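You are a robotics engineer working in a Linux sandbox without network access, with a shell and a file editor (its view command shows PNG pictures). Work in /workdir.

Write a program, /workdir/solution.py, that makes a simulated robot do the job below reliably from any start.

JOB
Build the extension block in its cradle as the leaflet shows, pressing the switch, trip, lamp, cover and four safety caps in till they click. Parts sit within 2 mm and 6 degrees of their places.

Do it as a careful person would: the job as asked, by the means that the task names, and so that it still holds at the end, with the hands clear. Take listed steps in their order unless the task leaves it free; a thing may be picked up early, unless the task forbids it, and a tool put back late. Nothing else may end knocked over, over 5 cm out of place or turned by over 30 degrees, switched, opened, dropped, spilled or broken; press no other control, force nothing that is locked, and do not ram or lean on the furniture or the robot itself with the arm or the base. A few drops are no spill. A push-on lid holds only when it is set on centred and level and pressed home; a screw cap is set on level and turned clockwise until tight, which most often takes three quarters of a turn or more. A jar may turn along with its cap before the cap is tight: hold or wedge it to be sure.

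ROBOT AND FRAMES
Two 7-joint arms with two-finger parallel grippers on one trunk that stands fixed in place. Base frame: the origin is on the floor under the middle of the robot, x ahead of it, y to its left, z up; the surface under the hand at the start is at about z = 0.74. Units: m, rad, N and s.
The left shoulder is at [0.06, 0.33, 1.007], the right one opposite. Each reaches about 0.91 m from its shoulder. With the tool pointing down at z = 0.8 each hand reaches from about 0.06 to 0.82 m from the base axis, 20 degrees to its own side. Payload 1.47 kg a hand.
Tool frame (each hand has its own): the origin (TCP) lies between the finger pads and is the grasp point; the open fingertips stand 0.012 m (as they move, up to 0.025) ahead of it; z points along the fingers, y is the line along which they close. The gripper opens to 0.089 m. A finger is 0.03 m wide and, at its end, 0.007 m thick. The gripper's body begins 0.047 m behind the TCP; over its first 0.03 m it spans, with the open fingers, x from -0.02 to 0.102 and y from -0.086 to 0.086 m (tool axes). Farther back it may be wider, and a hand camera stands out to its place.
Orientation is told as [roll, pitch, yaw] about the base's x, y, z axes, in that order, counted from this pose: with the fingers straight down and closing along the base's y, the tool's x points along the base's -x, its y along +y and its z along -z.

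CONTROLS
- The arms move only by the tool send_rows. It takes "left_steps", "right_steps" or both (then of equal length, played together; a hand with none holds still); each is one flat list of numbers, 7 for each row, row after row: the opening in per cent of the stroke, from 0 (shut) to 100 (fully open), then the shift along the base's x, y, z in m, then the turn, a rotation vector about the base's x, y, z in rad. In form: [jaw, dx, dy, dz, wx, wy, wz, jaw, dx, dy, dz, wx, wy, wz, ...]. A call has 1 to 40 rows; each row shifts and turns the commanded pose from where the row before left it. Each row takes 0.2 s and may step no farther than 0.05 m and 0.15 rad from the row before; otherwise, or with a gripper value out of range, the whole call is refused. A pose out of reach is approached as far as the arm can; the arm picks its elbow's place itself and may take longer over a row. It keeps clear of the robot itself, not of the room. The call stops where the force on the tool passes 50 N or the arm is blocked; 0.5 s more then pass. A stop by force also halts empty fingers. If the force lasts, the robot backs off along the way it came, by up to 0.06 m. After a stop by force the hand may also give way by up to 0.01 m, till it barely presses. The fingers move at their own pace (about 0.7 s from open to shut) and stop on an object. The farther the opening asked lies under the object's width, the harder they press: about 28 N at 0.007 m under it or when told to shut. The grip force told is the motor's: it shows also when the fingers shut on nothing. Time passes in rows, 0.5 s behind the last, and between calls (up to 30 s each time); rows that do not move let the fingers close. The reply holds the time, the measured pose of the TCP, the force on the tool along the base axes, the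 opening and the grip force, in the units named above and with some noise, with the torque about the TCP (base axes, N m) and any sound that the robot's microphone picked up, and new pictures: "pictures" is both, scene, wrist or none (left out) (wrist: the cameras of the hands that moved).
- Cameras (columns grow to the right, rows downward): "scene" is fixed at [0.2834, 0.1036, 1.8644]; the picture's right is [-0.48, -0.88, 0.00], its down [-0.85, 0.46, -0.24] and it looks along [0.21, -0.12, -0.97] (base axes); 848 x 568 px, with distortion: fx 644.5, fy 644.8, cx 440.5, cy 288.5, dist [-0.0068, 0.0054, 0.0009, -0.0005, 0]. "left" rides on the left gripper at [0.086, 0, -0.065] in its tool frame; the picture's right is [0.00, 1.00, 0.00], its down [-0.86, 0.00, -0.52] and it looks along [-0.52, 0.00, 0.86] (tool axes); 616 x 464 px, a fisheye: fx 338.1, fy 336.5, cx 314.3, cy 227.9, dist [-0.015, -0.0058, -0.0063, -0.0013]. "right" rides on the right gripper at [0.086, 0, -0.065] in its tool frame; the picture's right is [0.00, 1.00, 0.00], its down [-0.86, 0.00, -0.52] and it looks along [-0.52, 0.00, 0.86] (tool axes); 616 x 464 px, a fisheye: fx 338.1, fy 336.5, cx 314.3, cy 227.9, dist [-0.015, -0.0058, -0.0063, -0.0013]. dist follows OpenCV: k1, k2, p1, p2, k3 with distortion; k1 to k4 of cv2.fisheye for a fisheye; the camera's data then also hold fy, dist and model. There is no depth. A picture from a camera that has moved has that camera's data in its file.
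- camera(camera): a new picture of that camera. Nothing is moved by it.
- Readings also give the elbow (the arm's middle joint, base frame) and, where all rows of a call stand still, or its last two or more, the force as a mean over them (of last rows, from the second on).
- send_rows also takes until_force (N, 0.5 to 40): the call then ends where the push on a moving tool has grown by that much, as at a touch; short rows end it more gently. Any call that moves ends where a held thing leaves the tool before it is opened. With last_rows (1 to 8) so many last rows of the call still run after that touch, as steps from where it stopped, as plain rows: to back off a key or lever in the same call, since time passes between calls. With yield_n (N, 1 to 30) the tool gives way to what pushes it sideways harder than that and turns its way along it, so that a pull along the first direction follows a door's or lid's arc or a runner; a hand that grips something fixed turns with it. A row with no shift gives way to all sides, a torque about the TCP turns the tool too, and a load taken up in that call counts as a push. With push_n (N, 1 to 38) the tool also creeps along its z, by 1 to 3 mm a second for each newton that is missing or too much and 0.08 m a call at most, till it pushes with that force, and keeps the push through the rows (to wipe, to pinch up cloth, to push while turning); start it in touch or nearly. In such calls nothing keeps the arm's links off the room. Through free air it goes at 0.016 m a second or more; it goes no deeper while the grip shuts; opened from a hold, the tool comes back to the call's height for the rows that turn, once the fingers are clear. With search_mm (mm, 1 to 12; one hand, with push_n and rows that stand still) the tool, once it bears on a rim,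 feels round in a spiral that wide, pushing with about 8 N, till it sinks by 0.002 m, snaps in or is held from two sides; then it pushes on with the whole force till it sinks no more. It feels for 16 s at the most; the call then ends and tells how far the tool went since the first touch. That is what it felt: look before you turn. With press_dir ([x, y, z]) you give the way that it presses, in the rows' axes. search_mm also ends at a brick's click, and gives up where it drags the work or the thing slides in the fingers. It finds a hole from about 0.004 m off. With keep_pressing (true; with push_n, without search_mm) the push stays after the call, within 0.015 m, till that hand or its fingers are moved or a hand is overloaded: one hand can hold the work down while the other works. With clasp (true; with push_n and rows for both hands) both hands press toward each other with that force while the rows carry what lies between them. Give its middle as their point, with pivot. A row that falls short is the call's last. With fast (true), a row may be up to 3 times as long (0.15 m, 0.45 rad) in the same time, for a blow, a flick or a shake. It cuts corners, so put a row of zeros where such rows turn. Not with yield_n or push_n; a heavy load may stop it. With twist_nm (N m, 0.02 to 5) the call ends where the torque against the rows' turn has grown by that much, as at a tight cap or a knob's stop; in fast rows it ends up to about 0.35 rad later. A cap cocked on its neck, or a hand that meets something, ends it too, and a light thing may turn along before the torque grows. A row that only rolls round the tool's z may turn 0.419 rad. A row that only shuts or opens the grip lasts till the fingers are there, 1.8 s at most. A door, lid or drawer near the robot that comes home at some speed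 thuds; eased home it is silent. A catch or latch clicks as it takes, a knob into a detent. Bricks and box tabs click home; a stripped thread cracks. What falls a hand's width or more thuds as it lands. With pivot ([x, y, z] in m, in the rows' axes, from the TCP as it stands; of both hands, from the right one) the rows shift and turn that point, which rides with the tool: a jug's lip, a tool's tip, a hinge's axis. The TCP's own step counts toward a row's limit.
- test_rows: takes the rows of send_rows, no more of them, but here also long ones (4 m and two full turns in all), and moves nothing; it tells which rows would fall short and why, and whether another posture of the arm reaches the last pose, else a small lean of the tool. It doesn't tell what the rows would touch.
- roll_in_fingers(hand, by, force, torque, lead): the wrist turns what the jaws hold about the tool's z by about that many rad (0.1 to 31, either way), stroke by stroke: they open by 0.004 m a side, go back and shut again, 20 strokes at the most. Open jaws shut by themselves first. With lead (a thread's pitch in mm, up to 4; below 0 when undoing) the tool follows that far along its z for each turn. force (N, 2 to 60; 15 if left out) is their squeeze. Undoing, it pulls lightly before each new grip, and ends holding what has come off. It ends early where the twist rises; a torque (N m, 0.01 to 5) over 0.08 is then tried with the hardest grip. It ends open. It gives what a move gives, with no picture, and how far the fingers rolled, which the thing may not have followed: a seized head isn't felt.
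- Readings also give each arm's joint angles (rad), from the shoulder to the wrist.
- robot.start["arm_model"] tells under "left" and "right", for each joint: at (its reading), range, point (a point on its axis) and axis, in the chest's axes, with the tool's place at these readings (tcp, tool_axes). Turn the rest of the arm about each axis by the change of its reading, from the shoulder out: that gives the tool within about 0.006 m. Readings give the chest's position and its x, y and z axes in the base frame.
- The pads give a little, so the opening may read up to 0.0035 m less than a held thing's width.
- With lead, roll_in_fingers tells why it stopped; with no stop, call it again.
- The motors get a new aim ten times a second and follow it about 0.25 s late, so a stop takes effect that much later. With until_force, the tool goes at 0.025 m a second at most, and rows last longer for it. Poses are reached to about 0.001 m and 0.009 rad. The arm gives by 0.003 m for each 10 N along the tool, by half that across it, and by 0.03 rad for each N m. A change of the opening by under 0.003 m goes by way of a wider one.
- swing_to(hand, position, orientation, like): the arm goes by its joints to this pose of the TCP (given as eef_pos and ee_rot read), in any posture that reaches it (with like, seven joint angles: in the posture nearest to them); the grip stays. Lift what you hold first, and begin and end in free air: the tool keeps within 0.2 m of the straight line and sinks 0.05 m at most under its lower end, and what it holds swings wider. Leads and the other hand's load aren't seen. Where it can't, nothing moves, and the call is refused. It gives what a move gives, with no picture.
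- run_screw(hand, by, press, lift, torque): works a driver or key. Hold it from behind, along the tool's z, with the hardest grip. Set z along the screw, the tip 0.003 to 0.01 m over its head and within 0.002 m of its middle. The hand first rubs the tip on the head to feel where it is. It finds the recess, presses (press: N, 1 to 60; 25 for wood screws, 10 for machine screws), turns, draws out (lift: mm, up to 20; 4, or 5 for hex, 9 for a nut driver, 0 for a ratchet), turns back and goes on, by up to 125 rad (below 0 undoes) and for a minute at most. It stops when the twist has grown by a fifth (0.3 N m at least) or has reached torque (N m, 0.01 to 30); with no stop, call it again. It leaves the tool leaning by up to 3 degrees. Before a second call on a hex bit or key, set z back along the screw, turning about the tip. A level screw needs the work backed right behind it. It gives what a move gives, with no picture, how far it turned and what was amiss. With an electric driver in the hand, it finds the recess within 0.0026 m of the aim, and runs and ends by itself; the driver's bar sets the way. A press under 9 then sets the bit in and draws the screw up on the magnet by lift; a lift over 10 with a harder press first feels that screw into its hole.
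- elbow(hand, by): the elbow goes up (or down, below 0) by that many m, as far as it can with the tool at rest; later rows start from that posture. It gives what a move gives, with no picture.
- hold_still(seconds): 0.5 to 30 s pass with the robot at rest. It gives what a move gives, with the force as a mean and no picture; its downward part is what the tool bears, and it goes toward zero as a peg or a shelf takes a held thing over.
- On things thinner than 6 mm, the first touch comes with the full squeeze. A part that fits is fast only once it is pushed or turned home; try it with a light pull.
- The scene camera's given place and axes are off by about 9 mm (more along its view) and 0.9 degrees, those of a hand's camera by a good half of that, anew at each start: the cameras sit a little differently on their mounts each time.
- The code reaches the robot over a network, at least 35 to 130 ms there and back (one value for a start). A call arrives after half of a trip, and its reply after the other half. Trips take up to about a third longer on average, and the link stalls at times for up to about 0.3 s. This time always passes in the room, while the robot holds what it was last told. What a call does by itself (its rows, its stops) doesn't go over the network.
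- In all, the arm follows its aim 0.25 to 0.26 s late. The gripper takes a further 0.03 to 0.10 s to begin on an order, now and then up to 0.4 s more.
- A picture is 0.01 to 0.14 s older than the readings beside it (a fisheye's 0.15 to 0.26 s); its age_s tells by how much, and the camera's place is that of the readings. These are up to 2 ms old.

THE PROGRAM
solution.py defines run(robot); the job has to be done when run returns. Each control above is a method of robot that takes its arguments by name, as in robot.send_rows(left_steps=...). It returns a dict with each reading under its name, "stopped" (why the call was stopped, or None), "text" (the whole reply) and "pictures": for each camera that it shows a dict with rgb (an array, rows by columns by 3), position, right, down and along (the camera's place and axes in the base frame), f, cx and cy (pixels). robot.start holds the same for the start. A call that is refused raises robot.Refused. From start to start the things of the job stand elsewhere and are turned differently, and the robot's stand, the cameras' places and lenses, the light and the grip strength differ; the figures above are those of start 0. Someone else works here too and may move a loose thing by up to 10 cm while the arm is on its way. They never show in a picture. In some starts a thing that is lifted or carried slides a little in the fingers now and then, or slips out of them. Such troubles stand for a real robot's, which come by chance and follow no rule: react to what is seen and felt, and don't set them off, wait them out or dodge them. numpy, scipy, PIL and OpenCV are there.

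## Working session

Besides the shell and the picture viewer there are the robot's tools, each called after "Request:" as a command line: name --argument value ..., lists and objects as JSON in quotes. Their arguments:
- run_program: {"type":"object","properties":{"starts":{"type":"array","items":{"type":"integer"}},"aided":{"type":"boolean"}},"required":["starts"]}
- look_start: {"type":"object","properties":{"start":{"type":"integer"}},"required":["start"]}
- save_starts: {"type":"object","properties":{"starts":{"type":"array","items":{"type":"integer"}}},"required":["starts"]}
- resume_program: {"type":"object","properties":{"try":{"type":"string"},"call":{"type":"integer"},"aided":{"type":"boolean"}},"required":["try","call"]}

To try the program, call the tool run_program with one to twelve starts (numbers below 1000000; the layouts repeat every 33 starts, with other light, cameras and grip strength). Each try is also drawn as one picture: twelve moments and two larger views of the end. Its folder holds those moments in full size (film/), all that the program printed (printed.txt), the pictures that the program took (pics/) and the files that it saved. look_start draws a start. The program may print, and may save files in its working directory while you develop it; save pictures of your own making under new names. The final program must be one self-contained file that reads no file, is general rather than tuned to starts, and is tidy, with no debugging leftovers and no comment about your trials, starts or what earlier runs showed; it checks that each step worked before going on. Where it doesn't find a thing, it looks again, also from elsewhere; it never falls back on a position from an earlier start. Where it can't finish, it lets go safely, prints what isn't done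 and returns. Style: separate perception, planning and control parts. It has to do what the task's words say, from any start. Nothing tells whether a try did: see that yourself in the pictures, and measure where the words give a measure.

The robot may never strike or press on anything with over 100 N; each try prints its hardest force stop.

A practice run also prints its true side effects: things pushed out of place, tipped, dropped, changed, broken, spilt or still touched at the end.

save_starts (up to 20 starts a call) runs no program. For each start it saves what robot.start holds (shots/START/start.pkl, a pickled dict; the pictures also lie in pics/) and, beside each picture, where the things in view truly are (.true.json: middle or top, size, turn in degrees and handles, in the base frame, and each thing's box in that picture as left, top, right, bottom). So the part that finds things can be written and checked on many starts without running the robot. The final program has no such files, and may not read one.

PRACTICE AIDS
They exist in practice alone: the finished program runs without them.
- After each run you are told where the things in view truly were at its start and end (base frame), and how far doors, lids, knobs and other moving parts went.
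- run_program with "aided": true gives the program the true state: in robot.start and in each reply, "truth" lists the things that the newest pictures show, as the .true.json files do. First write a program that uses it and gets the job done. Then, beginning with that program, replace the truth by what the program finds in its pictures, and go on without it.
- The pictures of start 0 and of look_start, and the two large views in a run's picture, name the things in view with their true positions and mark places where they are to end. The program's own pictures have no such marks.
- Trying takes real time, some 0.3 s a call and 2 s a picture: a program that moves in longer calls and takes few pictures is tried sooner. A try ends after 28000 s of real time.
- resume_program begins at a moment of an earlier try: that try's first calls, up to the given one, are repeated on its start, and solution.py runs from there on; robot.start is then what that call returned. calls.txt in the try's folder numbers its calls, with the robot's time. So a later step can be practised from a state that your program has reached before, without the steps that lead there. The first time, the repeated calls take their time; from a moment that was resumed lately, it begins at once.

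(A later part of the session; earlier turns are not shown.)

```bash
cd /workdir; cat src/30_view* src/35_colour* src/40_fit*
```

```text
# ======================================================================================
# Perception: pictures, and fitting shapes to their edges
# ======================================================================================

NOMINAL_MOUNT = pose_of(turn([-0.4257, -0.4255, 1.5276]), (0.0863, 0, -0.0646))


def sample(image, pixels):
    """Bilinear samples of an image at an array of (column, row) places."""
    flat = pixels.reshape(-1, 2).astype(np.float32)
    count = len(flat)
    flat = np.resize(flat, (count // 1024 + 1, 1024, 2))
    values = cv2.remap(image, flat, None, cv2.INTER_LINEAR, borderMode=cv2.BORDER_REPLICATE)
    return values.reshape(-1, *image.shape[2:])[:count].reshape(*pixels.shape[:-1], *image.shape[2:])


class Lens:
    """The equidistant fisheye model of a hand camera."""

    def __init__(self, picture):
        self.focal = np.array([picture["f"], picture.get("fy", picture["f"])], np.float32)
        self.centre = np.array([picture["cx"], picture["cy"]], np.float32)
        self.terms = np.array([*picture["dist"][3::-1], 1.0], np.float32)
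        self.size = np.array(picture["rgb"].shape[1::-1])

    def project(self, points):
        off_axis = np.hypot(points[..., 0], points[..., 1]) + 1e-12
        angle = np.minimum(np.arctan2(off_axis, points[..., 2]), 1.3)
        return points[..., :2] * (angle * np.polyval(self.terms, angle ** 2) / off_axis)[..., None] \
            * self.focal + self.centre

    def rays(self, pixels):
        flat = (pixels - self.centre) / self.focal
        bent = norm(flat) + 1e-12
        angle = bent
        for _ in range(6):
            angle = bent / np.polyval(self.terms, angle ** 2)
        return np.concatenate([flat * (np.sin(angle) / bent)[..., None], np.cos(angle)[..., None]], axis=-1)

    def covers(self, pixels, margin=3):
        inside = ((pixels > margin) & (pixels < self.size - 1 - margin)).all(axis=-1)
        return inside & (norm((pixels - self.centre) / self.focal) < 0.96)


class View:
    """One picture of a hand camera, with the tool's pose and opening at that moment."""

    def __init__(self, picture, tool, opening, mount):
        self.lens = Lens(picture)
        self.rgb = np.asarray(picture["rgb"], np.uint8)
        self.smooth = cv2.GaussianBlur(np.log(self.rgb + np.float32(20)), (0, 0), 0.6)
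        self.tool, self.opening = tool, opening
        self.set_mount(mount)

    def set_mount(self, mount):
        self.camera = self.tool @ mount
        self.eye = self.camera[:3, 3]

    def project(self, points):
        camera = self.camera.astype(points.dtype)
        return self.lens.project((points - camera[:3, 3]) @ camera[:3, :3])

    def rays(self, pixels):
        return self.lens.rays(pixels) @ self.camera[:3, :3].T

    def on_level(self, rays, height):
        """Where rays meet a level plane."""
        return self.eye + rays * ((height - self.eye[2]) / np.minimum(rays[..., 2:], -1e-3))

    def fingers(self):
        return [(FINGER, self.tool @ pose) for pose in finger_poses(self.opening)]

    def hidden(self, points, blockers):
        """Which points lie behind one of the (shape, pose) blockers."""
        hidden = np.zeros(len(points), bool)
        sights = unit(points - self.eye)
        for shape, pose in blockers:
            towards = apply(pose, shape.middle) - self.eye
            near = np.flatnonzero((sights @ towards) ** 2 > towards @ towards - shape.size @ shape.size / 4)
            if len(near):
                back = inverse(pose)
                hidden[near] |= shape.crosses(apply(back, self.eye), apply(back, points[near]))
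        return hidden


class Edges:
    """The edges of a posed shape that one view shows, and how far the picture's edges lie off."""

    def __init__(self, view, shape, pose, blockers=(), outline_only=False):
        self.view, self.shape = view, shape
        eye = apply(inverse(pose), view.eye)
        sights = unit(eye - shape.edge_points)
        facing = np.einsum("nkj,nj->nk", shape.edge_normals, sights) > 0
        rim = facing[:, 0] != facing[:, 1]
        keep = rim if outline_only else np.where(shape.edge_smooth, rim, facing.any(axis=1))
        keep = keep & (norm(np.cross(sights, shape.edge_tangents)) > 0.3)
        keep &= view.lens.covers(view.project(apply(pose, shape.edge_points)))
        index = np.flatnonzero(keep)
        if outline_only:
            aside = unit(np.cross(sights[index], shape.edge_tangents[index]))
            aside *= np.sign(np.sum(aside * shape.edge_normals[index].sum(axis=1), axis=1))[:, None]
            index = index[~shape.crosses(eye, shape.edge_points[index] + 0.6 * MM * aside, until=9.0)]
        else:
            index = index[~shape.crosses(eye, shape.edge_points[index] + 0.1 * MM * shape.edge_outward[index])]
        self.index = index[~view.hidden(apply(pose, shape.edge_points[index]), blockers)]

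    def keep(self, wanted):
        self.index = self.index[wanted]

    def locate(self, pose):
        """Places the edges in the picture. `rates` tells pixels outward per metre of shift."""
        shape, index, view = self.shape, self.index, self.view
        self.points = apply(pose, shape.edge_points[index])
        pixels = view.project(self.points + 1e-4 * np.vstack([np.zeros(3), np.eye(3)])[:, None])
        self.pixels = pixels[0]
        slopes = (pixels[1:] - pixels[0]) / 1e-4
        self.along = unit(np.einsum("jnk,nj->nk", slopes, shape.edge_tangents[index] @ pose[:3, :3].T))
        across = self.along[:, ::-1] * (1, -1)
        rates = np.einsum("jnk,nk->nj", slopes, across)
        outward = shape.edge_normals[index].sum(axis=1) @ pose[:3, :3].T
        signs = np.where(np.sum(rates * outward, axis=1) < 0, -1.0, 1.0)[:, None]
        self.across, self.rates = across * signs, rates * signs

    def _profiles(self, image, offsets):
        lines = self.pixels[:, None] + offsets[:, None] * self.across[:, None]
        sides = np.array([-1.2, 0, 1.2])[:, None, None, None] * self.along[:, None]
        return sample(image, lines + sides).mean(axis=0)

    def match_outline(self, likeness, reach):
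        """Finds where a map of the shape's colours falls off, within `reach` pixels."""
        band = 4
        offsets = np.arange(-reach - band, reach + band + 1.0)
        sums = np.cumsum(self._profiles(likeness, offsets), axis=1)
        inside = (sums[:, band:-band] - sums[:, :-2 * band]) / band
        outside = (sums[:, 2 * band:] - sums[:, band:-band]) / band
        places = offsets[band:-band] + 0.5
        self._choose(np.maximum(inside - outside, 0), places, reach)
        self.weights = np.clip((self.strengths - 0.15) / 0.4, 0, 1)

    def match_contrast(self, reach):
        """Finds the nearest clear change of colour, within `reach` pixels."""
        offsets = np.arange(-reach - 1, reach + 1.01, 0.5)
        profiles = self._profiles(self.view.smooth, offsets)
        self._choose(norm(profiles[:, 2:] - profiles[:, :-2]), offsets[1:-1], 0.8 * reach)
        self.weights = np.clip((self.strengths - 0.015) / 0.06, 0, 1)

    def _choose(self, response, places, spread):
        middle = response[:, 1:-1]
        peaks = (middle >= response[:, :-2]) & (middle > response[:, 2:])
        best = np.argmax(peaks * np.sqrt(middle) * np.exp(-0.5 * (places[1:-1] / spread) ** 2), axis=1)
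        rows = np.arange(len(best))
        before, peak, after = (response[rows, best + k] for k in range(3))
        bend = np.minimum(before - 2 * peak + after, -1e-9)
        self.misses = places[best + 1] + (places[1] - places[0]) * np.clip(0.5 * (before - after) / bend, -1, 1)
        self.strengths = peak * peaks[rows, best]

    def found(self, tolerance):
        """For each edge point, from 0 to 1: how surely the picture shows it in place."""
        return self.weights * np.exp(-(self.misses / tolerance) ** 2)

    def slopes(self, centre):
        """Change of each edge's place per shift of the shape and turn about the centre."""
        return np.hstack([self.rates, np.cross(self.points - centre, self.rates)])


def robust_solve(slopes, misses, weights, scale, stiffness, pull=0.0):
    """Least squares that ignores outliers, with a spring of that stiffness towards `pull`."""
    step = np.zeros(slopes.shape[1])
    spring = stiffness @ (step + pull)
    for width in (3 * scale, 1.5 * scale, scale, scale):
        share = weights / (1 + ((misses - slopes @ step) / width) ** 2) ** 2 / scale ** 2
        step = np.linalg.solve(slopes.T @ (slopes * share[:, None]) + stiffness, slopes.T @ (share * misses) + spring)
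    return step


def turned_spring(stiffness, frame):
    """A spring that is given in the axes of a frame."""
    axes = np.kron(np.eye(2), frame[:3, :3])
    return axes @ stiffness @ axes.T


def stiffness_of(shift, angle):
    """Spring for a pose that is known to about that shift and angle (numbers or triples)."""
    return np.diag(1 / np.r_[np.broadcast_to(shift, 3), np.broadcast_to(angle, 3)] ** 2)


# ======================================================================================
# Perception: what each pixel's colour speaks for
# ======================================================================================

# Each colour lit, shaded and with a sheen: means and spreads of 100 log of red/green, blue/green and brightness.
PALETTE = {
    MAT: [(-19, -11, 461, 3, 3, 20), (-17, -11, 425, 4, 4, 25)],
    WOOD: [(13, -23, 468, 3, 4, 19), (15, -25, 420, 8, 6, 26)],
    PAD: [(0, -1, 420, 3, 3, 16)],
    BLUE: [(-31, 32, 442, 6, 4, 31), (-34, 33, 411, 10, 7, 29)],
    BLACK: [(4, -5, 405, 5, 6, 18), (3, -7, 376, 6, 5, 23)],
    SLATE: [(-2, 1, 472, 3, 2, 15), (0, -2, 406, 5, 5, 37)],
    GREY: [(-2, 1, 499, 2, 2, 20), (0, -2, 454, 5, 4, 29)],
    WHITE: [(1, -4, 535, 2, 3, 17), (3, -7, 478, 5, 5, 29)],
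    ORANGE: [(53, -62, 471, 5, 11, 20), (56, -73, 445, 6, 10, 22), (36, -24, 495, 7, 12, 22)],
    BRASS: [(19, -49, 490, 5, 9, 18), (21, -53, 433, 7, 15, 27)],
    YELLOW: [(22, -97, 470, 5, 28, 23), (24, -91, 434, 6, 29, 30)],
    RED: [(86, -10, 457, 15, 4, 18), (81, -12, 415, 18, 4, 23), (48, -3, 470, 12, 4, 28)],
    GREEN: [(-74, -47, 470, 11, 5, 18), (-56, -45, 407, 23, 7, 30)],
    HOLE: [(-2, 1, 428, 4, 3, 37), (5, -8, 361, 7, 8, 36)],
}


def balanced_colours(view):
    """Planes of each pixel's hues and brightness, less the cast that the mat and the board show."""
    colours = view.smooth @ (np.array([[3, 0, 1], [-3, -3, 1], [0, 3, 1]], np.float32) * 100 / 3)
    means, spreads = np.split(np.array([PALETTE[MAT][0], PALETTE[WOOD][0]], np.float32), 2, axis=1)
    misses, cast = colours[::6, ::6].reshape(-1, 1, 3) - means, np.zeros(3, np.float32)
    for width in (3, 2, 1.5):
        weights = np.exp(-0.5 * norm((misses - cast) / spreads / width) ** 2)[..., None] / spreads ** 2 + 1e-12
        cast = np.sum(weights * misses, axis=(0, 1)) / weights.sum(axis=(0, 1))
    return cv2.split(colours - cast)


def colour_density(planes, colour):
    """How common each pixel's look is for a colour; 1 is as common as for a thing of any colour."""
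    density = 0
    for look in PALETTE[colour]:
        squared = sum(np.square(plane - mean) / (5 * spread ** 2) for plane, mean, spread in zip(planes, look, look[3:]))
        density += 33000 / math.prod(look[3:]) / np.square(np.square(1 + squared))
    return density


class Evidence:
    """For each pixel of a view and each colour: from -1 (the ground shows) to 1 (that colour does).

    It is 0 where the view is blocked by the hand or by a thing that is known already."""

    def __init__(self, view, shell=None):
        self.view, self.blockers = view, []
        coarse = np.mgrid[:view.lens.size[0]:2, :view.lens.size[1]:2].T + 0.5
        self.rays = view.rays(coarse).astype(np.float32)
        colours = balanced_colours(view)
        ground = colour_density(colours, MAT) + colour_density(colours, WOOD)
        if shell is not None:
            level = apply(inverse(shell), view.on_level(self.rays, shell[2, 3]))
            ground += colour_density(colours, PAD) * self._grown(BOARD_PAD.covers(level), 3)
            ground += colour_density(colours, BLUE) * self._grown(self._outline(SHELL_BULK, shell), 5)
        self.maps = np.zeros((NOT_GROUND + 1, *ground.shape), np.int8)
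        self.maps[MAT] = 100 * (ground - 1) / (ground + 1)
        self.maps[NOT_GROUND] = -self.maps[MAT]
        for colour in range(BLUE, NOT_GROUND):
            density = colour_density(colours, colour)
            self.maps[colour] = 100 * (density - ground - 0.5) / (density + ground + 1)
        self.open = self._grown(view.lens.covers(coarse), 0)
        self.maps *= self.open
        self.blank(jaws(view.tool, view.opening), 3)

    def _outline(self, shape, pose):
        return self.view.hidden(self.view.eye + self.rays.reshape(-1, 3), [(shape, pose)]).reshape(self.rays.shape[:2])

    def _grown(self, coarse, margin):
        fine = cv2.resize(coarse.astype(np.uint8), self.view.lens.size.tolist(), interpolation=cv2.INTER_NEAREST)
        return cv2.dilate(fine, np.ones((2 * margin + 1, 2 * margin + 1), np.uint8)) > 0

    def blank(self, bodies, margin=2):
        """Rules out where known things show, save where a vivid thing of another colour lies before them."""
        vivid = self.maps[VIVID].max(axis=0).astype(np.int16)
        for shape, pose in bodies:
            foreign = (vivid > 60) & (vivid - self.maps[shape.colours].max(axis=0) > 80)
            foreign = cv2.dilate(cv2.erode(foreign.astype(np.uint8), np.ones((3, 3))), np.ones((9, 9))) > 0
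            self.open &= foreign | ~self._grown(self._outline(shape, pose), margin)
        self.maps *= self.open

    def at(self, points, colours):
        """The evidence at the places where points are seen, and whether those are open to view."""
        column, row = np.moveaxis(np.clip(self.view.project(points) + 0.5, 0, self.view.lens.size - 1).astype(int), -1, 0)
        return self.maps[colours, row, column] / np.float32(100), self.open[row, column]

    def likeness(self, shape):
        """A map from 0 to 1 of the colours of a shape."""
        return self.maps[shape.colours].max(axis=0) / np.float32(200) + np.float32(0.5)


# ======================================================================================
# Perception: exact poses
# ======================================================================================

FREE = stiffness_of(0.01, 0.3)
LEVEL = stiffness_of((0.02, 0.02, 1e-4), (1e-3, 1e-3, 0.5))
PLANAR = stiffness_of((0.02, 0.02, 1e-6), (1e-5, 1e-5, 0.1))
UNROLLED = stiffness_of(0.01, (0.01, 0.3, 0.3))
IN_HAND = stiffness_of((0.002, 0.0006, 0.002), (0.02, 0.06, 0.02))
NEAR_SEAT = stiffness_of(0.0015, 0.06)
COARSE_TO_FINE = (9, 6, 4, 2.5, 2, 1.5)
FINE = (3, 2, 1.5, 1.5)
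EDGE_SHARE = 0.15
SIGHT_RANGE = 0.42


def matched_edges(sight, shape, pose, reach, outline=False):
    """A shape's edges in one sight, matched by colour from afar or by contrast from near."""
    outline = outline or reach > 3
    edges = Edges(sight.view, shape, pose, sight.blockers, outline)
    edges.keep(sight.at(apply(pose, shape.edge_points[edges.index]), MAT)[1])
    edges.locate(pose)
    if outline:
        edges.match_outline(sight.likeness(shape), reach)
    else:
        edges.match_contrast(reach)
    return edges


def refine(sights, shape, pose, stiffness, reaches=COARSE_TO_FINE):
    """Fits a pose to the edges in the sights; a spring ties it to where it began."""
    centred = pose_of(position=shape.middle)
    start = pose = pose @ centred
    for reach in reaches:
        matches = [matched_edges(sight, shape, pose @ inverse(centred), reach) for sight in sights]
        pose = nudged(pose, robust_solve(
            np.vstack([edges.slopes(pose[:3, 3]) for edges in matches]), np.concatenate([e.misses for e in matches]),
            EDGE_SHARE * np.concatenate([e.weights for e in matches]), max(0.5, reach / 4), stiffness, step_between(pose, start)))
    return pose @ inverse(centred)


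def coverage(sights, kind, poses, stride=1):
    """For each pose: the pixels that speak for it less those against, and all its pixels in view."""
    points, colours, areas = kind.aspects
    points, colours, inside = points[:, ::stride], colours[:, ::stride], kind.INSIDE // stride
    poses = poses.astype(np.float32)
    net, seen = np.zeros((2, len(poses)))
    centres = apply_all(poses, kind.shape.middle[None])[:, 0]
    for sight in sights:
        view = sight.view
        ways = view.eye - centres
        near = np.flatnonzero((-ways @ view.camera[:3, 2] > 0.6 * norm(ways) - kind.shape.radius)
                              & (norm(ways) < SIGHT_RANGE + kind.shape.radius))
        aspect = np.argmax((ways[near, None] @ poses[near, :3, :3])[:, 0] @ kind.DIRECTIONS.T, axis=1)
        evidence, open_to_view = sight.at(apply_all(poses[near], points[aspect]), colours[aspect])
        pixels = areas[aspect] * (view.lens.focal[0] / norm(ways[near])) ** 2
        net[near] += pixels * (evidence[:, :inside].mean(axis=1) - evidence[:, inside:].clip(0).mean(axis=1))
        seen[near] += pixels * open_to_view[:, :inside].mean(axis=1)
    return net, seen


class Sighting(Part):
    """A pose of a part, with how well the sights bear it out."""

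    def __init__(self, sights, kind, pose):
        super().__init__(kind, pose)
        (net,), (self.seen,) = coverage(sights, kind, pose[None])
        self.fill = net / max(self.seen, 1)
        outline, self.rim = self._support([matched_edges(s, kind.shape, pose, 3, outline=True) for s in sights], 2.5)
        creases, self.sharp = self._support([matched_edges(s, kind.shape, pose, 2) for s in sights], 1.0)
        self.edges = 8 * outline + 12 * creases
        self.merit = net + self.edges

    def _support(self, matches, tolerance):
        """The length in pixels of the edges that were found in place, and their share."""
        lengths = np.concatenate([self.kind.shape.pitch * norm(edges.rates) for edges in matches])
        found = lengths @ np.concatenate([edges.found(tolerance) for edges in matches])
        return found, found / (lengths.sum() + 10)

    def rank(self):
        return self.merit

    @property
    def quality(self):
        return self.rim * self.sharp * np.clip(self.fill / 0.45, 0, 1) * self.seen / (self.seen + 400)

    @property
    def trust(self):
        """Above 1 for a thing that is really there."""
        return min(self.fill / 0.15, self.rim / 0.45, self.sharp / 0.4)


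def calibrate(views, shell):
    """Fits a hand camera's mount, and the shell's pose, to views of the shell and the fingers."""
    mount, start = NOMINAL_MOUNT, shell
    sights = [Evidence(view) for view in views]
    wobbles = np.zeros((len(views), 6))
    springs = [stiffness_of(0.01, 0.015), stiffness_of((0.05, 0.05, 3e-4), (1e-4, 1e-4, 0.1))]
    springs = np.diag(np.concatenate([np.diag(s) for s in springs + [stiffness_of(3e-4, 0.002)] * len(views)]))
    for reach in (30, 20, 12, 8, 4, 2.5, 2, 1.5, 1.5):
        slopes, matches = [], []
        for k, sight in enumerate(sights):
            view = sight.view
            view.set_mount(mount)
            to_tool = np.kron(np.eye(2), view.tool[:3, :3])
            for _, pose in view.fingers() if reach < 3 else ():
                matches.append(Edges(view, FINGER, pose))
                matches[-1].locate(pose)
                matches[-1].match_contrast(reach)
                slopes.append(np.pad(-matches[-1].slopes(view.eye) @ to_tool, ((0, 0), (0, len(springs) - 6))))
            view.set_mount(inverse(view.tool) @ nudged(view.camera, wobbles[k]))
            matches.append(matched_edges(sight, SHELL, shell, reach))
            by_camera = -matches[-1].slopes(view.eye)
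            slopes.append(np.hstack([by_camera @ to_tool, matches[-1].slopes(shell[:3, 3]),
                                     np.kron(np.eye(len(views))[k], by_camera)]))
        misses, weights = np.concatenate([e.misses for e in matches]), np.concatenate([e.weights for e in matches])
        pull = np.r_[step_between(mount, NOMINAL_MOUNT), step_between(shell, start), -wobbles.ravel()]
        step = robust_solve(np.vstack(slopes), misses, 0.1 * weights, max(0.5, reach / 4), springs, pull)
        mount, shell = nudged(mount, step[:6]), nudged(shell, step[6:12])
        wobbles += step[12:].reshape(-1, 6)
    return mount, shell, np.mean(np.abs(misses[weights > 0.5]) < 0.7)
```

```bash
cd /workdir; cat dev/trace.py dev/logs.py; cat dev/ed.py; cat build.py; ls dev
```

```text
# ---- development hooks
import pickle as _pk, time as _tm, traceback as _tb, zlib as _zl
np.set_printoptions(precision=1, suppress=True, linewidth=200)
_LOG = open('trace.txt', 'w', buffering=1); _PIC = open('log.pks', 'wb'); _S = {'n': 0, 'pic': 0, 'tag': ''}
_KEY = {'contact rail':'rail','terminal block':'terminal','cord entry':'entry','switch':'switch','trip':'trip','lamp':'lamp','outlet insert':'insert','cover':'cover','safety cap':'cap'}
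def _say(*a): print('%4d %5.0f' % (_S['n'], _S.get('clock', 0)), *a, file=_LOG)
def _dump(*a): _pk.dump(a, _PIC); _PIC.flush()
def _true(kind, pose):
    c = kind.centre(pose); ts = [t for t in _S.get('truth') or [] if _KEY[kind.name] in t['name']]
    if not ts: return ''
    t = min(ts, key=lambda t: norm(c - t['centre']))
    return 'err%s tilt %.0f/%d' % ((c - t['centre']) * 1000, np.degrees(np.arccos(np.clip(pose[2, 2], -1, 1))), t['tilt'])
def _q(s): return 'f%.2f r%.2f s%.2f' % (s.fill, s.rim, s.sharp)
def _v(a): return '[' + ' '.join('%.1f' % x for x in a) + ']'
def _wrap(cls, name, after=None, before=None):
    old = getattr(cls, name)
    def new(self, *a, **k):
        if before: before(self, *a, **k)
        r = old(self, *a, **k)
        if after: after(r, self, *a, **k)
        return r
    setattr(cls, name, new)
def _called(r, self, control, **k):
    _S['n'] += 1; _S['clock'] = r['clock']
    if r.get('truth'): _S['truth'] = r['truth']
    if r.get('heard'): _say('   heard', r['heard'])
    if r['stopped'] and 'until_force' in k and 'push on' not in r['stopped'] and 'touch' not in r['stopped']: _say('   ?', r['stopped'][:110])
    if r['stopped'] and 'until_force' not in k or 'out of reach' in r['text'] or control != 'send_rows':
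        _say('   !!', control, r['stopped'], [l for l in r['text'].split('\n') if not l.startswith(('left_', 'right_', 'clock', 'chest', 'truth'))][:4])
_wrap(Link, 'call', _called)
def _looked(v, hand):
    _S['pic'] += 1; v.number = _S['pic']; p = dict(hand.link.readings['pictures'][hand.side]); p['rgb'] = cv2.imencode('.png', v.rgb)[1]
    _dump('view', v.number, _S['n'], hand.index, p, v.tool, v.opening, hand.mount, hand.link.readings.get('truth'))
_wrap(Hand, 'look', _looked)
def _state(b): return dict(shell=b.shell, leaflet=b.leaflet, loose=[(p.kind.name, p.pose) for p in b.loose], seated=[(k.name, s) for k, s in b.seated], clutter=b.clutter)
def _surveyed(r, sc):
    _say('survey', len(sc.bench.loose), 'missing', [k.name for k in sc.bench.missing()], 'shell', sc.bench.shell[:3, 3] * 1000, 'clutter', len(sc.bench.clutter), 'cpu %.0f' % _tm.process_time())
    _dump('survey', _state(sc.bench), [h.mount for h in sc.hands])
_wrap(Scout, 'survey', _surveyed)
_wrap(Scout, '_calibrate', lambda r, sc, hand, shell: _say('cal', hand.side, r[:3, 3] * 1000, 'from', shell[:3, 3] * 1000))
_wrap(Scout, 'search', lambda r, sc, kind: _say('  found', kind.name, [(p.centre * 1000) for p in sc.bench.loose if p.kind is kind]), lambda sc, kind: _say('  search', kind.name))
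def _nums(f): return [s.view.number for s in f.sights]
def _ident(r, f, part, radius):
    _say('  seen', _nums(f), *((_v(r.centre * 1000), _true(part.kind, r.pose), _q(r)) if r else [None])); _dump('identify', _nums(f), part.kind.name, part.pose, r and r.pose, _state(_S['job'].bench))
_wrap(Finder, 'identify', _ident)
_wrap(Job, 'advance', None, lambda j, kind, seat: (_S.update(job=j), _say('==', kind.name, seat[:2, 3] * 1000, 'cpu %.0f' % _tm.process_time())))
def _desc(s):
    g = inverse(s.pose) @ s.tool
    return '%s t%.0f c%s tip%s' % ('LR'[s.hand], np.degrees(np.arccos(np.clip(-s.tool[2, 2], -1, 1))), 'xyz'[np.argmax(abs(g[:3, 1]))], (apply(g, Z * fingertip_lead(s.width)) * 1000).round().astype(int).tolist())
def _planned(p, pl, part, *a):
    _say('  plan', p and '%.1f %s %s-> %s %s' % (p.cost, _desc(p.pick), 'HANDOVER ' if p.handover else '', _desc(p.place), 'SEAT' if p.seats else 'mat%s' % (p.place.pose[:2, 3] * 1000)))
_wrap(Planner, 'plan', _planned); _wrap(Planner, 'clearing', _planned)
_wrap(Scout, 'recheck', lambda r, sc, part, hand, f: _say('  recheck', (part.centre - apply(inverse(r), part.centre)) * 1000, _true(part.kind, part.pose)))
_wrap(Fitter, '_seize', lambda r, ft, hand, kind, st, tool: _say('  seized w%.1f/%.1f' % (hand.opening * 1000, st.width * 1000), 'miss', apply(inverse(hand.pose), tool[:3, 3]) * 1000))
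def _held(r, f, kind, pose, tool):
    d = step_between(*[inverse(tool) @ p @ pose_of(position=kind.shape.middle) for p in (pose, r.pose)])
    _say('  held', _nums(f), d[:3] * 1000, np.degrees(d[3:]), _q(r), _true(kind, r.pose), 'prior', _true(kind, pose)); _dump('held', _nums(f), kind.name, pose, tool, r.pose, _state(_S['job'].bench))
_wrap(Finder, 'find_held', _held)
def _force(h): return np.array(h.link.readings[h.side + '_wrist_force'])
_wrap(Fitter, '_sink', lambda r, ft, hand, tool, force, step: _say('  sink', force, 'left %.1f' % (r * 1000), (hand.pose[:2, 3] - tool[:2, 3]) * 1000))
_wrap(Fitter, '_insert', lambda r, ft, hand, tool: _say('  pushed', (hand.pose[:3, 3] - tool[:3, 3]) * 1000, 'F', _force(hand)))
def _seated(r, f, kind, pose, sur):
    d, a = kind.offset(r.pose, pose)
    _say('  seat', _nums(f), (r.centre - kind.centre(pose)) * 1000, '%.1f deg' % np.degrees(a), _q(r), 'true', _true(kind, pose)); _dump('seat', _nums(f), kind.name, pose, r.pose, _state(_S['job'].bench))
_wrap(Finder, 'find_seated', _seated)
_wrap(Fitter, 'press', lambda r, ft, k, s: _say('  pressed', k.name, r))
_wrap(Finder, 'follow', lambda r, f, shape, pose, sur: _say('  block', _nums(f), (r[0][:2, 3] - pose[:2, 3]) * 1000, 'yaw %.1f n %.0f share %.2f' % (turn_between(pose, r[0])[2] * 1000, r[1], r[2])))
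_wrap(Scout, 'audit', lambda r, sc: _say('  audit', [k.name for k, _ in r]))
def _followed(r, h, poses, **k):
    d = step_between(h.aim, h.pose); _dump('call', _S['n'], h.index, h.aim, h.pose, _force(h), h.opening, h.jaw, len(poses), k, h.link.readings['stopped'], h.link.readings['text'] if not r else None)
_wrap(Hand, 'follow', _followed)
_old_init = Setback.__init__
def _init(self, *a): _old_init(self, *a); _say('  SETBACK', *a)
Setback.__init__ = _init
_run = run
def run(robot):
    try: _run(robot)
    except Exception: _say(_tb.format_exc()); raise
    finally: _say('END cpu %.0f' % _tm.process_time(), 'rss', __import__('resource').getrusage(0).ru_maxrss // 1024)
exec(open('/workdir/dev/core.py').read())
def records(run):
    out=[]
    with open(f'/workdir/runs/{run}/log.pks','rb') as f:
        while True:
            try: out.append(pickle.load(f))
            except EOFError: break
            except pickle.UnpicklingError: break
    return out
class Log:
    def __init__(s,run):
        s.recs=records(run); s.views={r[1]:r for r in s.recs if r[0]=='view'}
    def view(s,n):
        _,num,call,hand,p,tool,opening,mount,truth=s.views[n]
        p=dict(p); p['rgb']=cv2.imdecode(p['rgb'],1); v=View(p,tool,opening,mount); v.truth=truth; v.call=call; v.hand=hand; v.number=n; return v
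    def of(s,tag): return [r for r in s.recs if r[0]==tag]
KIND={k.name:k for k in KINDS}
def bench_of(st):
    b=Bench(); b.shell=st['shell']; b.leaflet=st['leaflet']; b.clutter=st['clutter']
    b.loose=[Part(KIND[n],p) for n,p in st['loose']]; b.seated=[(KIND[n],next(x for x in KIND[n].seats if np.allclose(x,s))) for n,s in st['seated']]; return b
def sub(f,a,b,n=1):
    import glob
    f=glob.glob('/workdir/src/%s*'%f)[0] if f[:2].isdigit() else f
    s=open(f).read(); assert a in s,(f,a); open(f,'w').write(s.replace(a,b,n))
def between(f,a,b,new):
    import glob
    f=glob.glob('/workdir/src/%s*'%f)[0] if f[:2].isdigit() else f
    s=open(f).read(); i=s.index(a); j=s.index(b,i) if b else len(s); open(f,'w').write(s[:i]+new+s[j:])
import glob,sys
files=sorted(glob.glob('/workdir/src/*.py'))+['/workdir/'+a for a in sys.argv[1:]]
open('/workdir/solution.py','w').write(''.join(open(f).read() for f in files).rstrip()+'\n')
a1.py
a2.py
a3.py
a4.py
a5.py
b1.py
b2.py
ba.py
bad.py
bad2.py
c1.py
c2.py
cal.pkl
cal0.py
cal2.pkl
cal3.pkl
col.pkl
col1.py
col2.py
col3.py
col4.py
colA.npy
core.py
d0.py
d1.py
d2.py
d3.py
d4.py
d5.py
d6.py
d7.py
dimfit.py
e1.py
e2.py
e3.py
e4.py
e5.py
e6.py
e7.py
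e8.py
e9.py
ed.py
geo.py
k1.py
k2.py
k3.py
logs.py
ortho0.py
ortho1.py
p0.py
p1.py
p2.py
p3.py
p4.py
t1.py
t2.py
t3.py
t4.py
t5.py
t6.py
t7.py
trace.py
x_drift.py
xlib.py
```

```bash
cd /workdir; grep -v "block \[\|heard\|seat \[" runs/017_start0/trace.txt | cut -c1-190 | head -70
```

```text
   3     6    !! swing_to None []
  21    43 cal left [522.8 -74.9 749.2] from [521.5 -78.3 749. ]
  40    88 cal right [522.9 -74.9 749.3] from [522.8 -74.9 749.2]
  40    88 survey 16 missing [] shell [522.9 -74.9 749.2] clutter 11276 cpu 92
  40    88 == contact rail [38.  -9.5] cpu 92
  45   133   seen [19, 20] [402.6 41.1 752.1] err[-0.4  0.1  0.1] tilt 4/4 f0.42 r0.65 s0.80
  45   133   plan 3.8 L t4 cy tip[20, 0, 9] -> L t0 cy tip[20, 0, 9] SEAT
  48   148   recheck [-0.  0.  0.] err[-0.5  0.1  0.2] tilt 4/4
  50   153   seized w5.5/6.0 miss [-1.  -0.1  0.3]
  53   160    !! swing_to None []
  55   166   held [22] [ 0.3 -0.  -0.6] [-0.3  0.1  0.1] f0.18 r0.29 s0.60 err[-0.5 -0.5 -0.3] tilt 0/1 prior err[-0.5 -0.2 -0.9] tilt 0/1
  57   170    ? stopped in row 7 (left hand): the force on the tool changed by as much as was asked; the commanded pose now li
  57   170   sink 5 left 0.3 [-0.2 -0.1]
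  58   171   pushed [ 0.3 -0.7  0.4] F [-0.9  1.6  5.3]
  62   175 == contact rail [38.   9.5] cpu 103
  69   199   seen [24, 25] [726.3 -108.2 743.0] err[ 0.3 -0.2 -0. ] tilt 80/80 f0.87 r0.82 s0.78
  69   199   plan None
  69   199   plan 0.6 R t0 cy tip[0, 0, 4] -> R t0 cy tip[0, 0, 4] mat[ 340. -240.]
  74   238   seen [26, 27] [672.0 -332.7 756.8] err[-0.   0.3 -0.2] tilt 0/0 f0.92 r0.86 s0.79
  74   238   plan 0.6 R t0 cy tip[0, 0, 4] -> R t0 cy tip[0, 0, 4] mat[ 340. -240.]
  76   253   recheck [ 0.   0.  -0.1] err[-0.   0.4 -0.3] tilt 0/0
  78   259   seized w57.9/58.4 miss [-0.3  0.   1.4]
  81   264   held [29] [-0.3  0.   0.3] [ 0.2 -0.1 -0. ] f0.48 r0.80 s0.69 err[-0.4 -0.2 -0.7] tilt 0/0 prior err[-0.5  0.1 -0.4] tilt 0/0
  83   268   sink 3 left -0.1 [-0.7  0.9]
  86   271 == contact rail [38.   9.5] cpu 144
  92   289   seen [30, 31] [725.7 -108.6 742.7] err[-0.3 -0.6 -0.3] tilt 80/80 f0.88 r0.83 s0.63
  92   289   plan None
  92   289   plan 0.5 L t0 cx tip[0, 0, 8] -> L t0 cx tip[0, 0, 8] mat[355.  30.]
  99   335   seen [32, 33] [677.1 41.4 765.2] err[0.1 0.4 0.2] tilt 0/0 f0.87 r0.84 s0.67
  99   335   plan 0.5 L t0 cx tip[0, 0, 8] -> L t0 cx tip[0, 0, 8] mat[355.  30.]
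 102   363   recheck [-0.  -0.1  0.1] err[0.1 0.3 0.2] tilt 0/0
 104   367   seized w20.0/19.6 miss [-0.3  0.9  0.5]
 107   372   held [35] [-1.   0.   0.6] [-0.   0.1  0. ] f0.56 r0.60 s0.73 err[-1.   0.6 -0.6] tilt 0/0 prior err[-0.1  0.4  0. ] tilt 0/0
 109   376    ? stopped in row 6 (left hand): the force on the tool changed by as much as was asked; the commanded pose now li
 109   376   sink 3 left -0.1 [0.7 0. ]
 112   379 == contact rail [38.   9.5] cpu 185
 120   404   seen [36, 37] [726.2 -108.3 742.9] err[ 0.2 -0.3 -0.1] tilt 80/80 f0.88 r0.81 s0.75
 120   404   plan None
 120   404   plan 0.7 R t0 cx tip[0, 0, 15] -> R t0 cx tip[0, 0, 15] mat[415. -90.]
 126   438   seen [38, 39] [662.0 -91.8 760.9] err[-0.   0.2 -1.1] tilt 1/0 f0.86 r0.92 s0.63
 126   438   plan 0.7 R t1 cx tip[0, 0, 15] -> R t0 cx tip[0, 0, 15] mat[415. -90.]
 128   453   recheck [0.  0.1 0.8] err[ 0.   0.3 -0.3] tilt 0/0
 130   458   seized w6.9/6.8 miss [0.2 0.4 0.7]
 133   463   held [41] [ 0.7 -0.1 -0.1] [-0.2 -1.5  0. ] f-0.01 r0.56 s0.67 err[ 0.4  0.4 -0.8] tilt 1/1 prior err[-0.2  0.1 -0.8] tilt 0/1
 135   467    ? stopped in row 6 (right hand): the force on the tool changed by as much as was asked; the commanded pose now l
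 135   467   sink 3 left 0.0 [-1.3  0.3]
 138   470 == contact rail [38.   9.5] cpu 218
 144   490   seen [42, 43] [725.7 -108.7 742.7] err[-0.3 -0.7 -0.3] tilt 80/80 f0.89 r0.85 s0.65
 144   490   plan None
 144   490   plan 0.7 L t1 cx tip[0, 0, 15] -> L t0 cx tip[0, 0, 15] mat[385. 225.]
 150   523   seen [44, 45] [599.8 -47.6 760.8] err[-0.2  0.4 -1.2] tilt 3/0 f0.83 r0.94 s0.60
 150   523   plan 0.7 L t3 cx tip[0, 0, 15] -> L t0 cx tip[0, 0, 15] mat[385. 225.]
 153   544   recheck [ 0.2 -0.1  0.2] err[ 0.   0.3 -1. ] tilt 0/0
 155   549   seized w7.0/6.8 miss [ 0.1 -0.5  1. ]
 158   554   held [47] [-0.1 -0.2 -0.1] [-0.  -1.1  0.1] f-0.41 r0.36 s0.60 err[ 0.3 -0.  -0.6] tilt 1/1 prior err[ 0.2 -0.3 -0.7] tilt 0/1
 160   558    ? stopped in row 6 (left hand): the force on the tool changed by as much as was asked; the commanded pose now li
 160   558   sink 3 left -0.7 [-1.1 -0.1]
 163   562 == contact rail [38.   9.5] cpu 252
 170   585   seen [48, 49] [725.6 -108.7 742.7] err[-0.4 -0.7 -0.3] tilt 80/80 f0.88 r0.85 s0.67
 170   585   plan None
 170   585   SETBACK no way was found to take up the contact rail and put it in
 170   585 == contact rail [38.   9.5] cpu 261
 176   610   seen [50, 51] [725.5 -108.2 742.8] err[-0.5 -0.2 -0.2] tilt 80/80 f0.75 r0.83 s0.64
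 176   610   plan 20.5 R t30 cz tip[-9, -5, 6] HANDOVER -> L t0 cy tip[-60, 0, 9] SEAT
 179   622   recheck [ 0.   0.1 -0. ] err[-0.5 -0.1 -0.2] tilt 80/80
 183   629   SETBACK the fingers did not get hold of the contact rail
 183   629 == contact rail [38.   9.5] cpu 271
 189   640   seen [53, 54] [722.0 -107.4 742.8] err[ 0.   0.6 -0.2] tilt 80/80 f0.66 r0.80 s0.56
 189   640   plan None
 189   640   SETBACK no way was found to take up the contact rail and put it in
```

```bash
cd /workdir; for s in 1 7; do echo "--- $s"; grep -B7 -A7 SETBACK runs/017_start$s/trace.txt | grep -v "block \[\|heard" | cut -c1-260; done
```

```text
--- 1
 285   729   pushed [ 0.2 -0.   0.7] F [-3.  -0.9  6. ]
 289   733   seat [82] [0.2 0.1 0.6] 0.3 deg f0.73 r0.58 s0.84 true err[-0.3  0.1 -0.4] tilt 0/0
 289   733 == safety cap [-22.   0.] cpu 230
 294   748   seen [83, 84] [458.4 -167.5 754.3] err[-0.6  0.5  1.3] tilt 178/180 f0.86 r0.95 s0.67
 294   748   plan 7.1 L t2 cx tip[0, 6, 10] HANDOVER -> R t0 cx tip[0, 0, 15] SEAT
 297   773   recheck [ 0.2  0.  -0.4] err[-0.4  0.5  0.9] tilt 177/180
 299   778   SETBACK the fingers did not get hold of the safety cap
 299   778 == safety cap [-22.   0.] cpu 248
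 304   792   seen [86, 87] [458.4 -167.5 754.5] err[-0.6  0.5  1.5] tilt 178/180 f0.86 r0.95 s0.66
 304   792   plan 7.1 L t2 cx tip[0, -6, 10] HANDOVER -> R t0 cx tip[0, 0, 15] SEAT
 307   814   recheck [-0.  0.  0.] err[-0.6  0.6  1.5] tilt 178/180
 309   818   seized w4.3/4.1 miss [-0.4  1.5  0. ]
 316   837   held [89, 90] [0.  0.1 0.4] [-0.2 -1.4 -0. ] f-0.08 r0.34 s0.63 err[0.4 0.8 0.2] tilt 88/91 prior err[0.3 1.2 0.2] tilt 89/91
 318   842   seized w7.2/6.8 miss [0.1 0.1 0.1]
--- 7
 246   616   seat [70] [-0.3  0.4  0.9] 1.0 deg f0.49 r0.82 s0.76 true err[ 0.2 -0.5 -1.2] tilt 0/0
 246   616 == outlet insert [98.  0.] cpu 196
 250   625   seen [71, 72] [475.2 276.1 763.3] err[ 0.2  0.1 -0.7] tilt 0/0 f0.95 r0.90 s0.62
 250   625   plan 2.0 L t15 cy tip[-5, 0, 19] -> L t15 cy tip[-5, 0, 19] SEAT
 252   632   recheck [-0.1  0.   0.1] err[ 0.2  0.1 -0.6] tilt 0/0
 254   637   seized w45.0/45.2 miss [-0.2 -0.4  0.5]
 256   642    !! send_rows stopped in row 11 (left hand): the held thing left the tool; the commanded pose is now the measured one ["left joints allow a turn about the tool's z of: [4.712, -2.094]", 'stopped in row 11 (left hand): the held thing left the tool;
 256   642   SETBACK the outlet insert slipped out of the fingers
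 256   642 == outlet insert [98.  0.] cpu 202
 264   661   seat [74, 75, 76, 77] [ 0.3 -0.1  1.2] 1.8 deg f0.14 r0.80 s0.55 true err[-0.6  0.6 -0.2] tilt 0/0
 264   661   seat [74, 75, 76, 77] [0.2 0.4 0.5] 2.0 deg f0.25 r0.66 s0.74 true err[ 0.4 -0.6 -0.2] tilt 0/0
 264   661   seat [74, 75, 76, 77] [-0.3 -0.4  0.9] 0.5 deg f0.76 r0.77 s0.70 true err[ 0.2  0.6 -1.2] tilt 0/0
 264   661   seat [74, 75, 76, 77] [ 0.3 -0.2  0.8] 0.7 deg f0.60 r0.71 s0.72 true err[-0.9  0.6 -1.2] tilt 0/0
 264   661   seat [74, 75, 76, 77] [-0.2  0.4  0.7] 0.6 deg f0.75 r0.87 s0.68 true err[ 0.  -0.4 -1.2] tilt 0/0
--
 330   839   seat [97] [0.2 0.  0.4] 0.3 deg f0.68 r0.56 s0.84 true err[ 0.2 -0.4 -0.8] tilt 0/0
 330   839 == safety cap [-22.   0.] cpu 253
 335   856   seen [98, 99] [441.9 -32.1 752.5] err[-0.1 -0.1 -0.5] tilt 0/0 f0.81 r0.94 s0.58
 335   856   plan 1.1 L t0 cx tip[0, 0, 15] -> L t0 cx tip[0, 0, 15] SEAT
 338   872   recheck [ 0.2 -0.1 -0. ] err[ 0.1 -0.2 -0.5] tilt 0/0
 340   877   seized w7.2/6.8 miss [ 0.4 -1.3  1.6]
 342   881    !! send_rows stopped in row 9 (left hand): the held thing left the tool; the commanded pose is now the measured one ["left joints allow a turn about the tool's z of: [2.793, -4.014]", 'stopped in row 9 (left hand): the held thing left the tool; t
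 342   881   SETBACK the safety cap slipped out of the fingers
 342   881 == safety cap [-22.   0.] cpu 264
 350   896   audit []
 354   906   seen [105, 106] [605.4 -52.7 761.8] err[-0.6  0.3 -0.2] tilt 0/0 f0.80 r0.84 s0.55
 354   906   plan 1.1 L t0 cx tip[0, 0, 15] -> L t0 cx tip[0, 0, 15] SEAT
 356   917   recheck [ 0.8 -0.7 -0. ] err[ 0.2 -0.4 -0.2] tilt 0/0
 358   922   seized w7.0/6.8 miss [ 0.3 -0.5 -0.1]
```

```bash
cd /workdir; sed -n '/^ 264/,/^ 28[0-9]/p' runs/017_start7/trace.txt | grep -v "block \[\|heard\|seat \[" | cut -c1-200 | head -14; for s in 9 ; do echo "--- $s"; grep -B5 -A3 SETBACK runs/017_start$s/trace.txt | grep -v "block \[\|heard\|seat \[\| ? stop" | cut -c1-230; done
```

```text
 264   661   audit []
 264   661   search outlet insert
 268   672   found outlet insert [array([545.5, 228. , 763.3])]
 272   684   seen [80, 81] [545.6 228.0 763.3] err[-0.4 -0.  -0.7] tilt 180/180 f0.85 r0.72 s0.57
 272   684   plan 7.4 L t0 cx tip[0, 0, 25] HANDOVER -> R t15 cy tip[-5, 0, 19] SEAT
 274   707   recheck [ 0.1 -0.  -0. ] err[-0.3 -0.  -0.7] tilt 180/180
 276   712   seized w34.1/34.1 miss [ 0.1  0.1 -0.4]
 282   724   held [83, 84] [-0.6  0.1  0.2] [ 0.1 -0.2 -0.3] f0.25 r0.40 s0.56 err[ 0.3 -0.4  0.1] tilt 97/97 prior err[ 0.9 -0.1 -0.1] tilt 97/97
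--- 9
  11    21    !! swing_to None []
  11    21   SETBACK the left arm found no way to its goal
  19    38    !! swing_to None []
  19    38   SETBACK the left arm found no way to its goal
  33    74 cal left [572.9  25.3 749. ] from [582.   28.1 749. ]
  48   118 cal right [572.8  25.2 749. ] from [572.9  25.3 749. ]
  48   118 survey 15 missing ['outlet insert'] shell [572.9  25.3 749. ] clutter 5024 cpu 72
--
  50   156    !! swing_to None []
  55   167   seen [22, 23] [518.8 295.2 756.0] err[-0.2  0.2 -0. ] tilt 0/0 f0.67 r0.77 s0.74
  55   167   plan 3.8 L t0 cy tip[20, 0, 9] -> L t0 cy tip[20, 0, 9] SEAT
  57   175   recheck [ 0.  0. -0.] err[-0.2  0.3 -0. ] tilt 0/0
  59   179   seized w5.4/6.0 miss [-0.7  0.  -0.2]
  61   183   SETBACK swing_to was refused: it found no way there; nothing moved
  63   189   held [25] [-0.2 -0.2  0.3] [-0.1 -0.5 -0. ] f0.35 r0.65 s0.57 err[-0.8  0.2 -1.3] tilt 0/0 prior err[-0.6 -0.1 -0.9] tilt 0/0
--
 119   325   seen [40, 41] [763.8 164.2 752.2] err[-0.2  0.2  0.2] tilt 24/25 f0.67 r0.68 s0.63
 119   325   plan 9.5 L t8 cx tip[0, 10, 14] -> L t30 cx tip[0, 10, 14] SEAT
 122   344   recheck [ 0.1 -0.1  0. ] err[-0.1  0.1  0.2] tilt 25/25
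 124   348   seized w14.3/14.3 miss [-0.3  0.4  0.1]
 126   354    !! send_rows stopped in row 18 (left hand): the held thing left the tool; the commanded pose is now the measured one ["left joints allow a turn about the tool's z of: [1.047, -5.236]", 'stopped in row 18 (left hand):
 126   354   SETBACK the terminal block slipped out of the fingers
 134   370   audit []
 134   370   search terminal block
 142   397   seen [49, 50] None
 142   397   SETBACK the terminal block is not where it was
 142   397   search terminal block
 150   422   seen [53, 54] None
 150   422   SETBACK the terminal block is not where it was
 150   422   search terminal block
--
 195   535   sink 5 left 2.7 [-1.2 -0.2]
 198   538   sink 5 left 2.8 [-0.1  0.3]
 201   542   sink 5 left 2.9 [1.1 0.4]
 203   544   SETBACK the terminal block did not go into its seat
 207   558   held [63] [-0.2 -0.1  4.2] [-0.1 -1.8 -0.1] f0.35 r0.63 s0.48 err[-0.2  1.2 -0.6] tilt 2/1 prior err[-0.3 -1.1  2.9] tilt 0/1
--
 476  1230   seen [134, 135] [455.8 -327.3 752.5] err[-0.2  0.7 -0.5] tilt 0/0 f0.84 r0.90 s0.47
 476  1230   plan 1.1 R t0 cx tip[0, 0, 15] -> R t0 cx tip[0, 0, 15] SEAT
 478  1239   recheck [0.  0.3 0. ] err[-0.1  0.9 -0.5] tilt 0/0
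 480  1244   seized w7.0/6.8 miss [ 0.   0.5 -0.3]
 482  1248    !! send_rows stopped in row 10 (right hand): the held thing left the tool; the commanded pose is now the measured one ["right joints allow a turn about the tool's z of: [5.236, -1.047]", 'stopped in row 10 (right han
 482  1248   SETBACK the safety cap slipped out of the fingers
 482  1248 == safety cap [58.  0.] cpu 314
 491  1269   audit []
```

```bash
cd /workdir; for s in 10 21 30; do echo "--- $s"; grep -B4 -A1 SETBACK runs/017_start$s/trace.txt | grep -v "block \[\|heard\|seat \[\| ? stop" | cut -c1-250 | head -42; done
```

```text
--- 10
 169   441 == lamp [-57.  14.] cpu 168
 174   458   seen [51, 52] [531.1 239.0 765.0] err[ 0.1 -0.   0. ] tilt 0/0 f0.46 r0.80 s0.59
 174   458   plan 4.1 L t15 cy tip[12, 0, 18] -> L t15 cy tip[12, 0, 18] SEAT
 176   473   recheck [-0.1  0.1  0. ] err[-0.   0.1  0. ] tilt 0/0
 178   478   SETBACK the fingers did not get hold of the lamp
 178   478 == lamp [-57.  14.] cpu 177
 182   490   seen [54, 55] [530.9 238.7 765.0] err[-0.1 -0.3  0. ] tilt 0/0 f0.43 r0.79 s0.64
 182   490   plan 4.1 L t15 cy tip[12, 0, 18] -> L t15 cy tip[12, 0, 18] SEAT
 185   507   recheck [-0.1  0.2 -0. ] err[-0.1 -0.1  0. ] tilt 0/0
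 187   511   seized w9.9/9.1 miss [-1.7 -1.1 -1.9]
 189   515   SETBACK swing_to was refused: it found no way there; nothing moved
 190   517   SETBACK swing_to was refused: it found no way there; nothing moved
 191   520   SETBACK swing_to was refused: it found no way there; nothing moved
 192   522   SETBACK swing_to was refused: it found no way there; nothing moved
 193   525   SETBACK swing_to was refused: it found no way there; nothing moved
 194   528   SETBACK swing_to was refused: it found no way there; nothing moved
 195   530   SETBACK swing_to was refused: it found no way there; nothing moved
 196   532   SETBACK swing_to was refused: it found no way there; nothing moved
 197   535   SETBACK swing_to was refused: it found no way there; nothing moved
 199   541    !! swing_to None []
--- 21
  87   240   seen [29, 30] [494.0 237.1 756.4] err[0.  0.1 0.4] tilt 0/0 f0.54 r0.67 s0.74
  87   240   plan 5.9 L t15 cy tip[-5, 0, 11] -> L t15 cy tip[-5, 0, 11] SEAT
  89   250   SETBACK the terminal block does not lie as it seemed to
  93   260   seen [32, 33] [494.0 237.0 756.4] err[ 0.  -0.   0.4] tilt 0/0 f0.54 r0.64 s0.74
  93   260   plan 5.9 L t15 cy tip[-5, 0, 11] -> L t15 cy tip[-5, 0, 11] SEAT
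  95   269   SETBACK the terminal block does not lie as it seemed to
  99   277   seen [35, 36] [493.9 237.2 756.4] err[-0.1  0.2  0.4] tilt 0/0 f0.46 r0.69 s0.72
  99   277   plan 5.9 L t15 cy tip[-5, 0, 11] -> L t15 cy tip[-5, 0, 11] SEAT
 101   285   SETBACK the terminal block does not lie as it seemed to
 105   296   seen [38, 39] [493.9 237.2 756.4] err[-0.1  0.2  0.4] tilt 0/0 f0.77 r0.93 s0.70
 105   296   plan 5.9 L t15 cy tip[-5, 0, 11] -> L t15 cy tip[-5, 0, 11] SEAT
 107   306   SETBACK the terminal block does not lie as it seemed to
 111   319   seen [41, 42] [493.9 237.2 756.4] err[-0.1  0.2  0.4] tilt 0/0 f0.74 r0.88 s0.70
 111   319   plan 5.9 L t15 cy tip[5, 0, 11] -> L t15 cy tip[5, 0, 11] SEAT
 113   326   SETBACK the terminal block does not lie as it seemed to
--- 30
  81   209    !! swing_to None []
  81   209   SETBACK the left arm found no way to its goal
--
 315   800   seen [86, 87] [678.9 -209.9 757.1] err[-0.1  0.1  0.1] tilt 0/0 f0.90 r0.85 s0.79
 315   800   plan 0.9 R t0 cy tip[0, 0, 4] -> R t0 cy tip[0, 0, 4] SEAT
 317   812   recheck [ 0.1  0.  -0.1] err[-0.1  0.2 -0. ] tilt 0/0
 319   817   seized w57.8/58.4 miss [ 0.9 -0.3  0.8]
 321   821   SETBACK swing_to was refused: it found no way there; nothing moved
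 323   826   held [89] [-0.1 -0.   0.4] [-0.1 -0.4 -0.2] f0.74 r0.88 s0.74 err[-0.4 -0.2 -0.8] tilt 0/0 prior err[-0.3 -0.1 -0.3] tilt 0/0
--
 356   907 == safety cap [-22.   0.] cpu 277
 360   917   seen [99, 100] None
 360   917   SETBACK the safety cap is not where it was
 360   917 == safety cap [-22.   0.] cpu 281
--
 367   949   recheck [-0.  0.  0.] err[-0.4 -0.1 -0.5] tilt 180/180
 369   954   seized w4.2/4.1 miss [-0.4  0.9  0.5]
 371   958    !! send_rows stopped in row 11 (right hand): the held thing left the tool; the commanded pose is now the measured one ["right joints allow a turn about the tool's z of: [5.76, -1.745]", 'stopped in row 11 (right hand): the held thing le
 371   958   SETBACK the safety cap slipped out of the fingers
 371   958 == safety cap [-22.   0.] cpu 298
```

```bash
cd /workdir; sed -n 1,3p runs/017_start10/calls.txt | cut -c1-200; grep -n "^ *\(17[5-9]\|18[0-9]\|19[0-9]\|20[0-9]\)\b" runs/017_start10/calls.txt | cut -c1-330
```

```text
1 9.1 s send_rows
2 10.7 s send_rows
3 12.7 s send_rows
175:175 472.3 s send_rows
176:176 473.3 s send_rows
177:177 476.4 s send_rows
178:178 477.8 s send_rows
179:179 484.9 s send_rows
180:180 485.9 s send_rows
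181:181 489.2 s send_rows
182:182 490.2 s send_rows
183:183 504.4 s send_rows
184:184 506.2 s send_rows
185:185 507.1 s send_rows
186:186 510.2 s send_rows
187:187 511.2 s send_rows
188:188 513.0 s send_rows
189:189 514.8 s send_rows
190:190 517.3 s send_rows
191:191 519.8 s send_rows
192:192 522.3 s send_rows
193:193 524.9 s send_rows
194:194 527.5 s send_rows
195:195 529.9 s send_rows
196:196 532.4 s send_rows
197:197 534.8 s send_rows
198:198 537.1 s send_rows
199:199 541.2 s swing_to
200:200 543.8 s send_rows
201:201 544.8 s send_rows
202:202 546.2 s send_rows
203:203 548.3 s send_rows
204:204 549.1 s send_rows
205:205 550.3 s send_rows
206:206 551.7 s send_rows
207:207 553.1 s send_rows
208:208 558.9 s send_rows
209:209 559.9 s send_rows
```

```bash
cd /workdir; sed -n '/^ 197/,/^ 22[0-9]/p' runs/017_start10/trace.txt | grep -v "block \[\|heard\|seat \[" | cut -c1-200 | head -14; for s in 0 1 4 7 9 10 21 30; do echo $s $(grep -c "swing_to None" runs/017_start$s/trace.txt); done; grep -h "!! send_rows" runs/017_*/trace.txt | grep -v "held thing" | cut -c1-420
```

```text
 197   535   SETBACK swing_to was refused: it found no way there; nothing moved
 199   541    !! swing_to None []
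 201   545   held [57] [-0.4  0.   0.4] [-0.  -1.2  0. ] f-0.18 r0.25 s0.58 err[-0.  -0.  -0.8] tilt 1/0 prior err[ 0.3  0.  -0.3] tilt 0/0
 203   548    ? stopped in row 6 (left hand): the force on the tool changed by as much as was asked; the commanded pose now li
 203   548   sink 3 left -0.0 [ 0.7 -1.1]
 206   552 == lamp [-57.  14.] cpu 201
 216   578   audit []
 220   590   seen [62, 63] [400.4 0.0 755.7] err[ 0.4  0.  -0.3] tilt 0/0 f0.60 r0.84 s0.67
0 3
1 3
4 0
7 6
9 4
10 4
21 3
30 6
```

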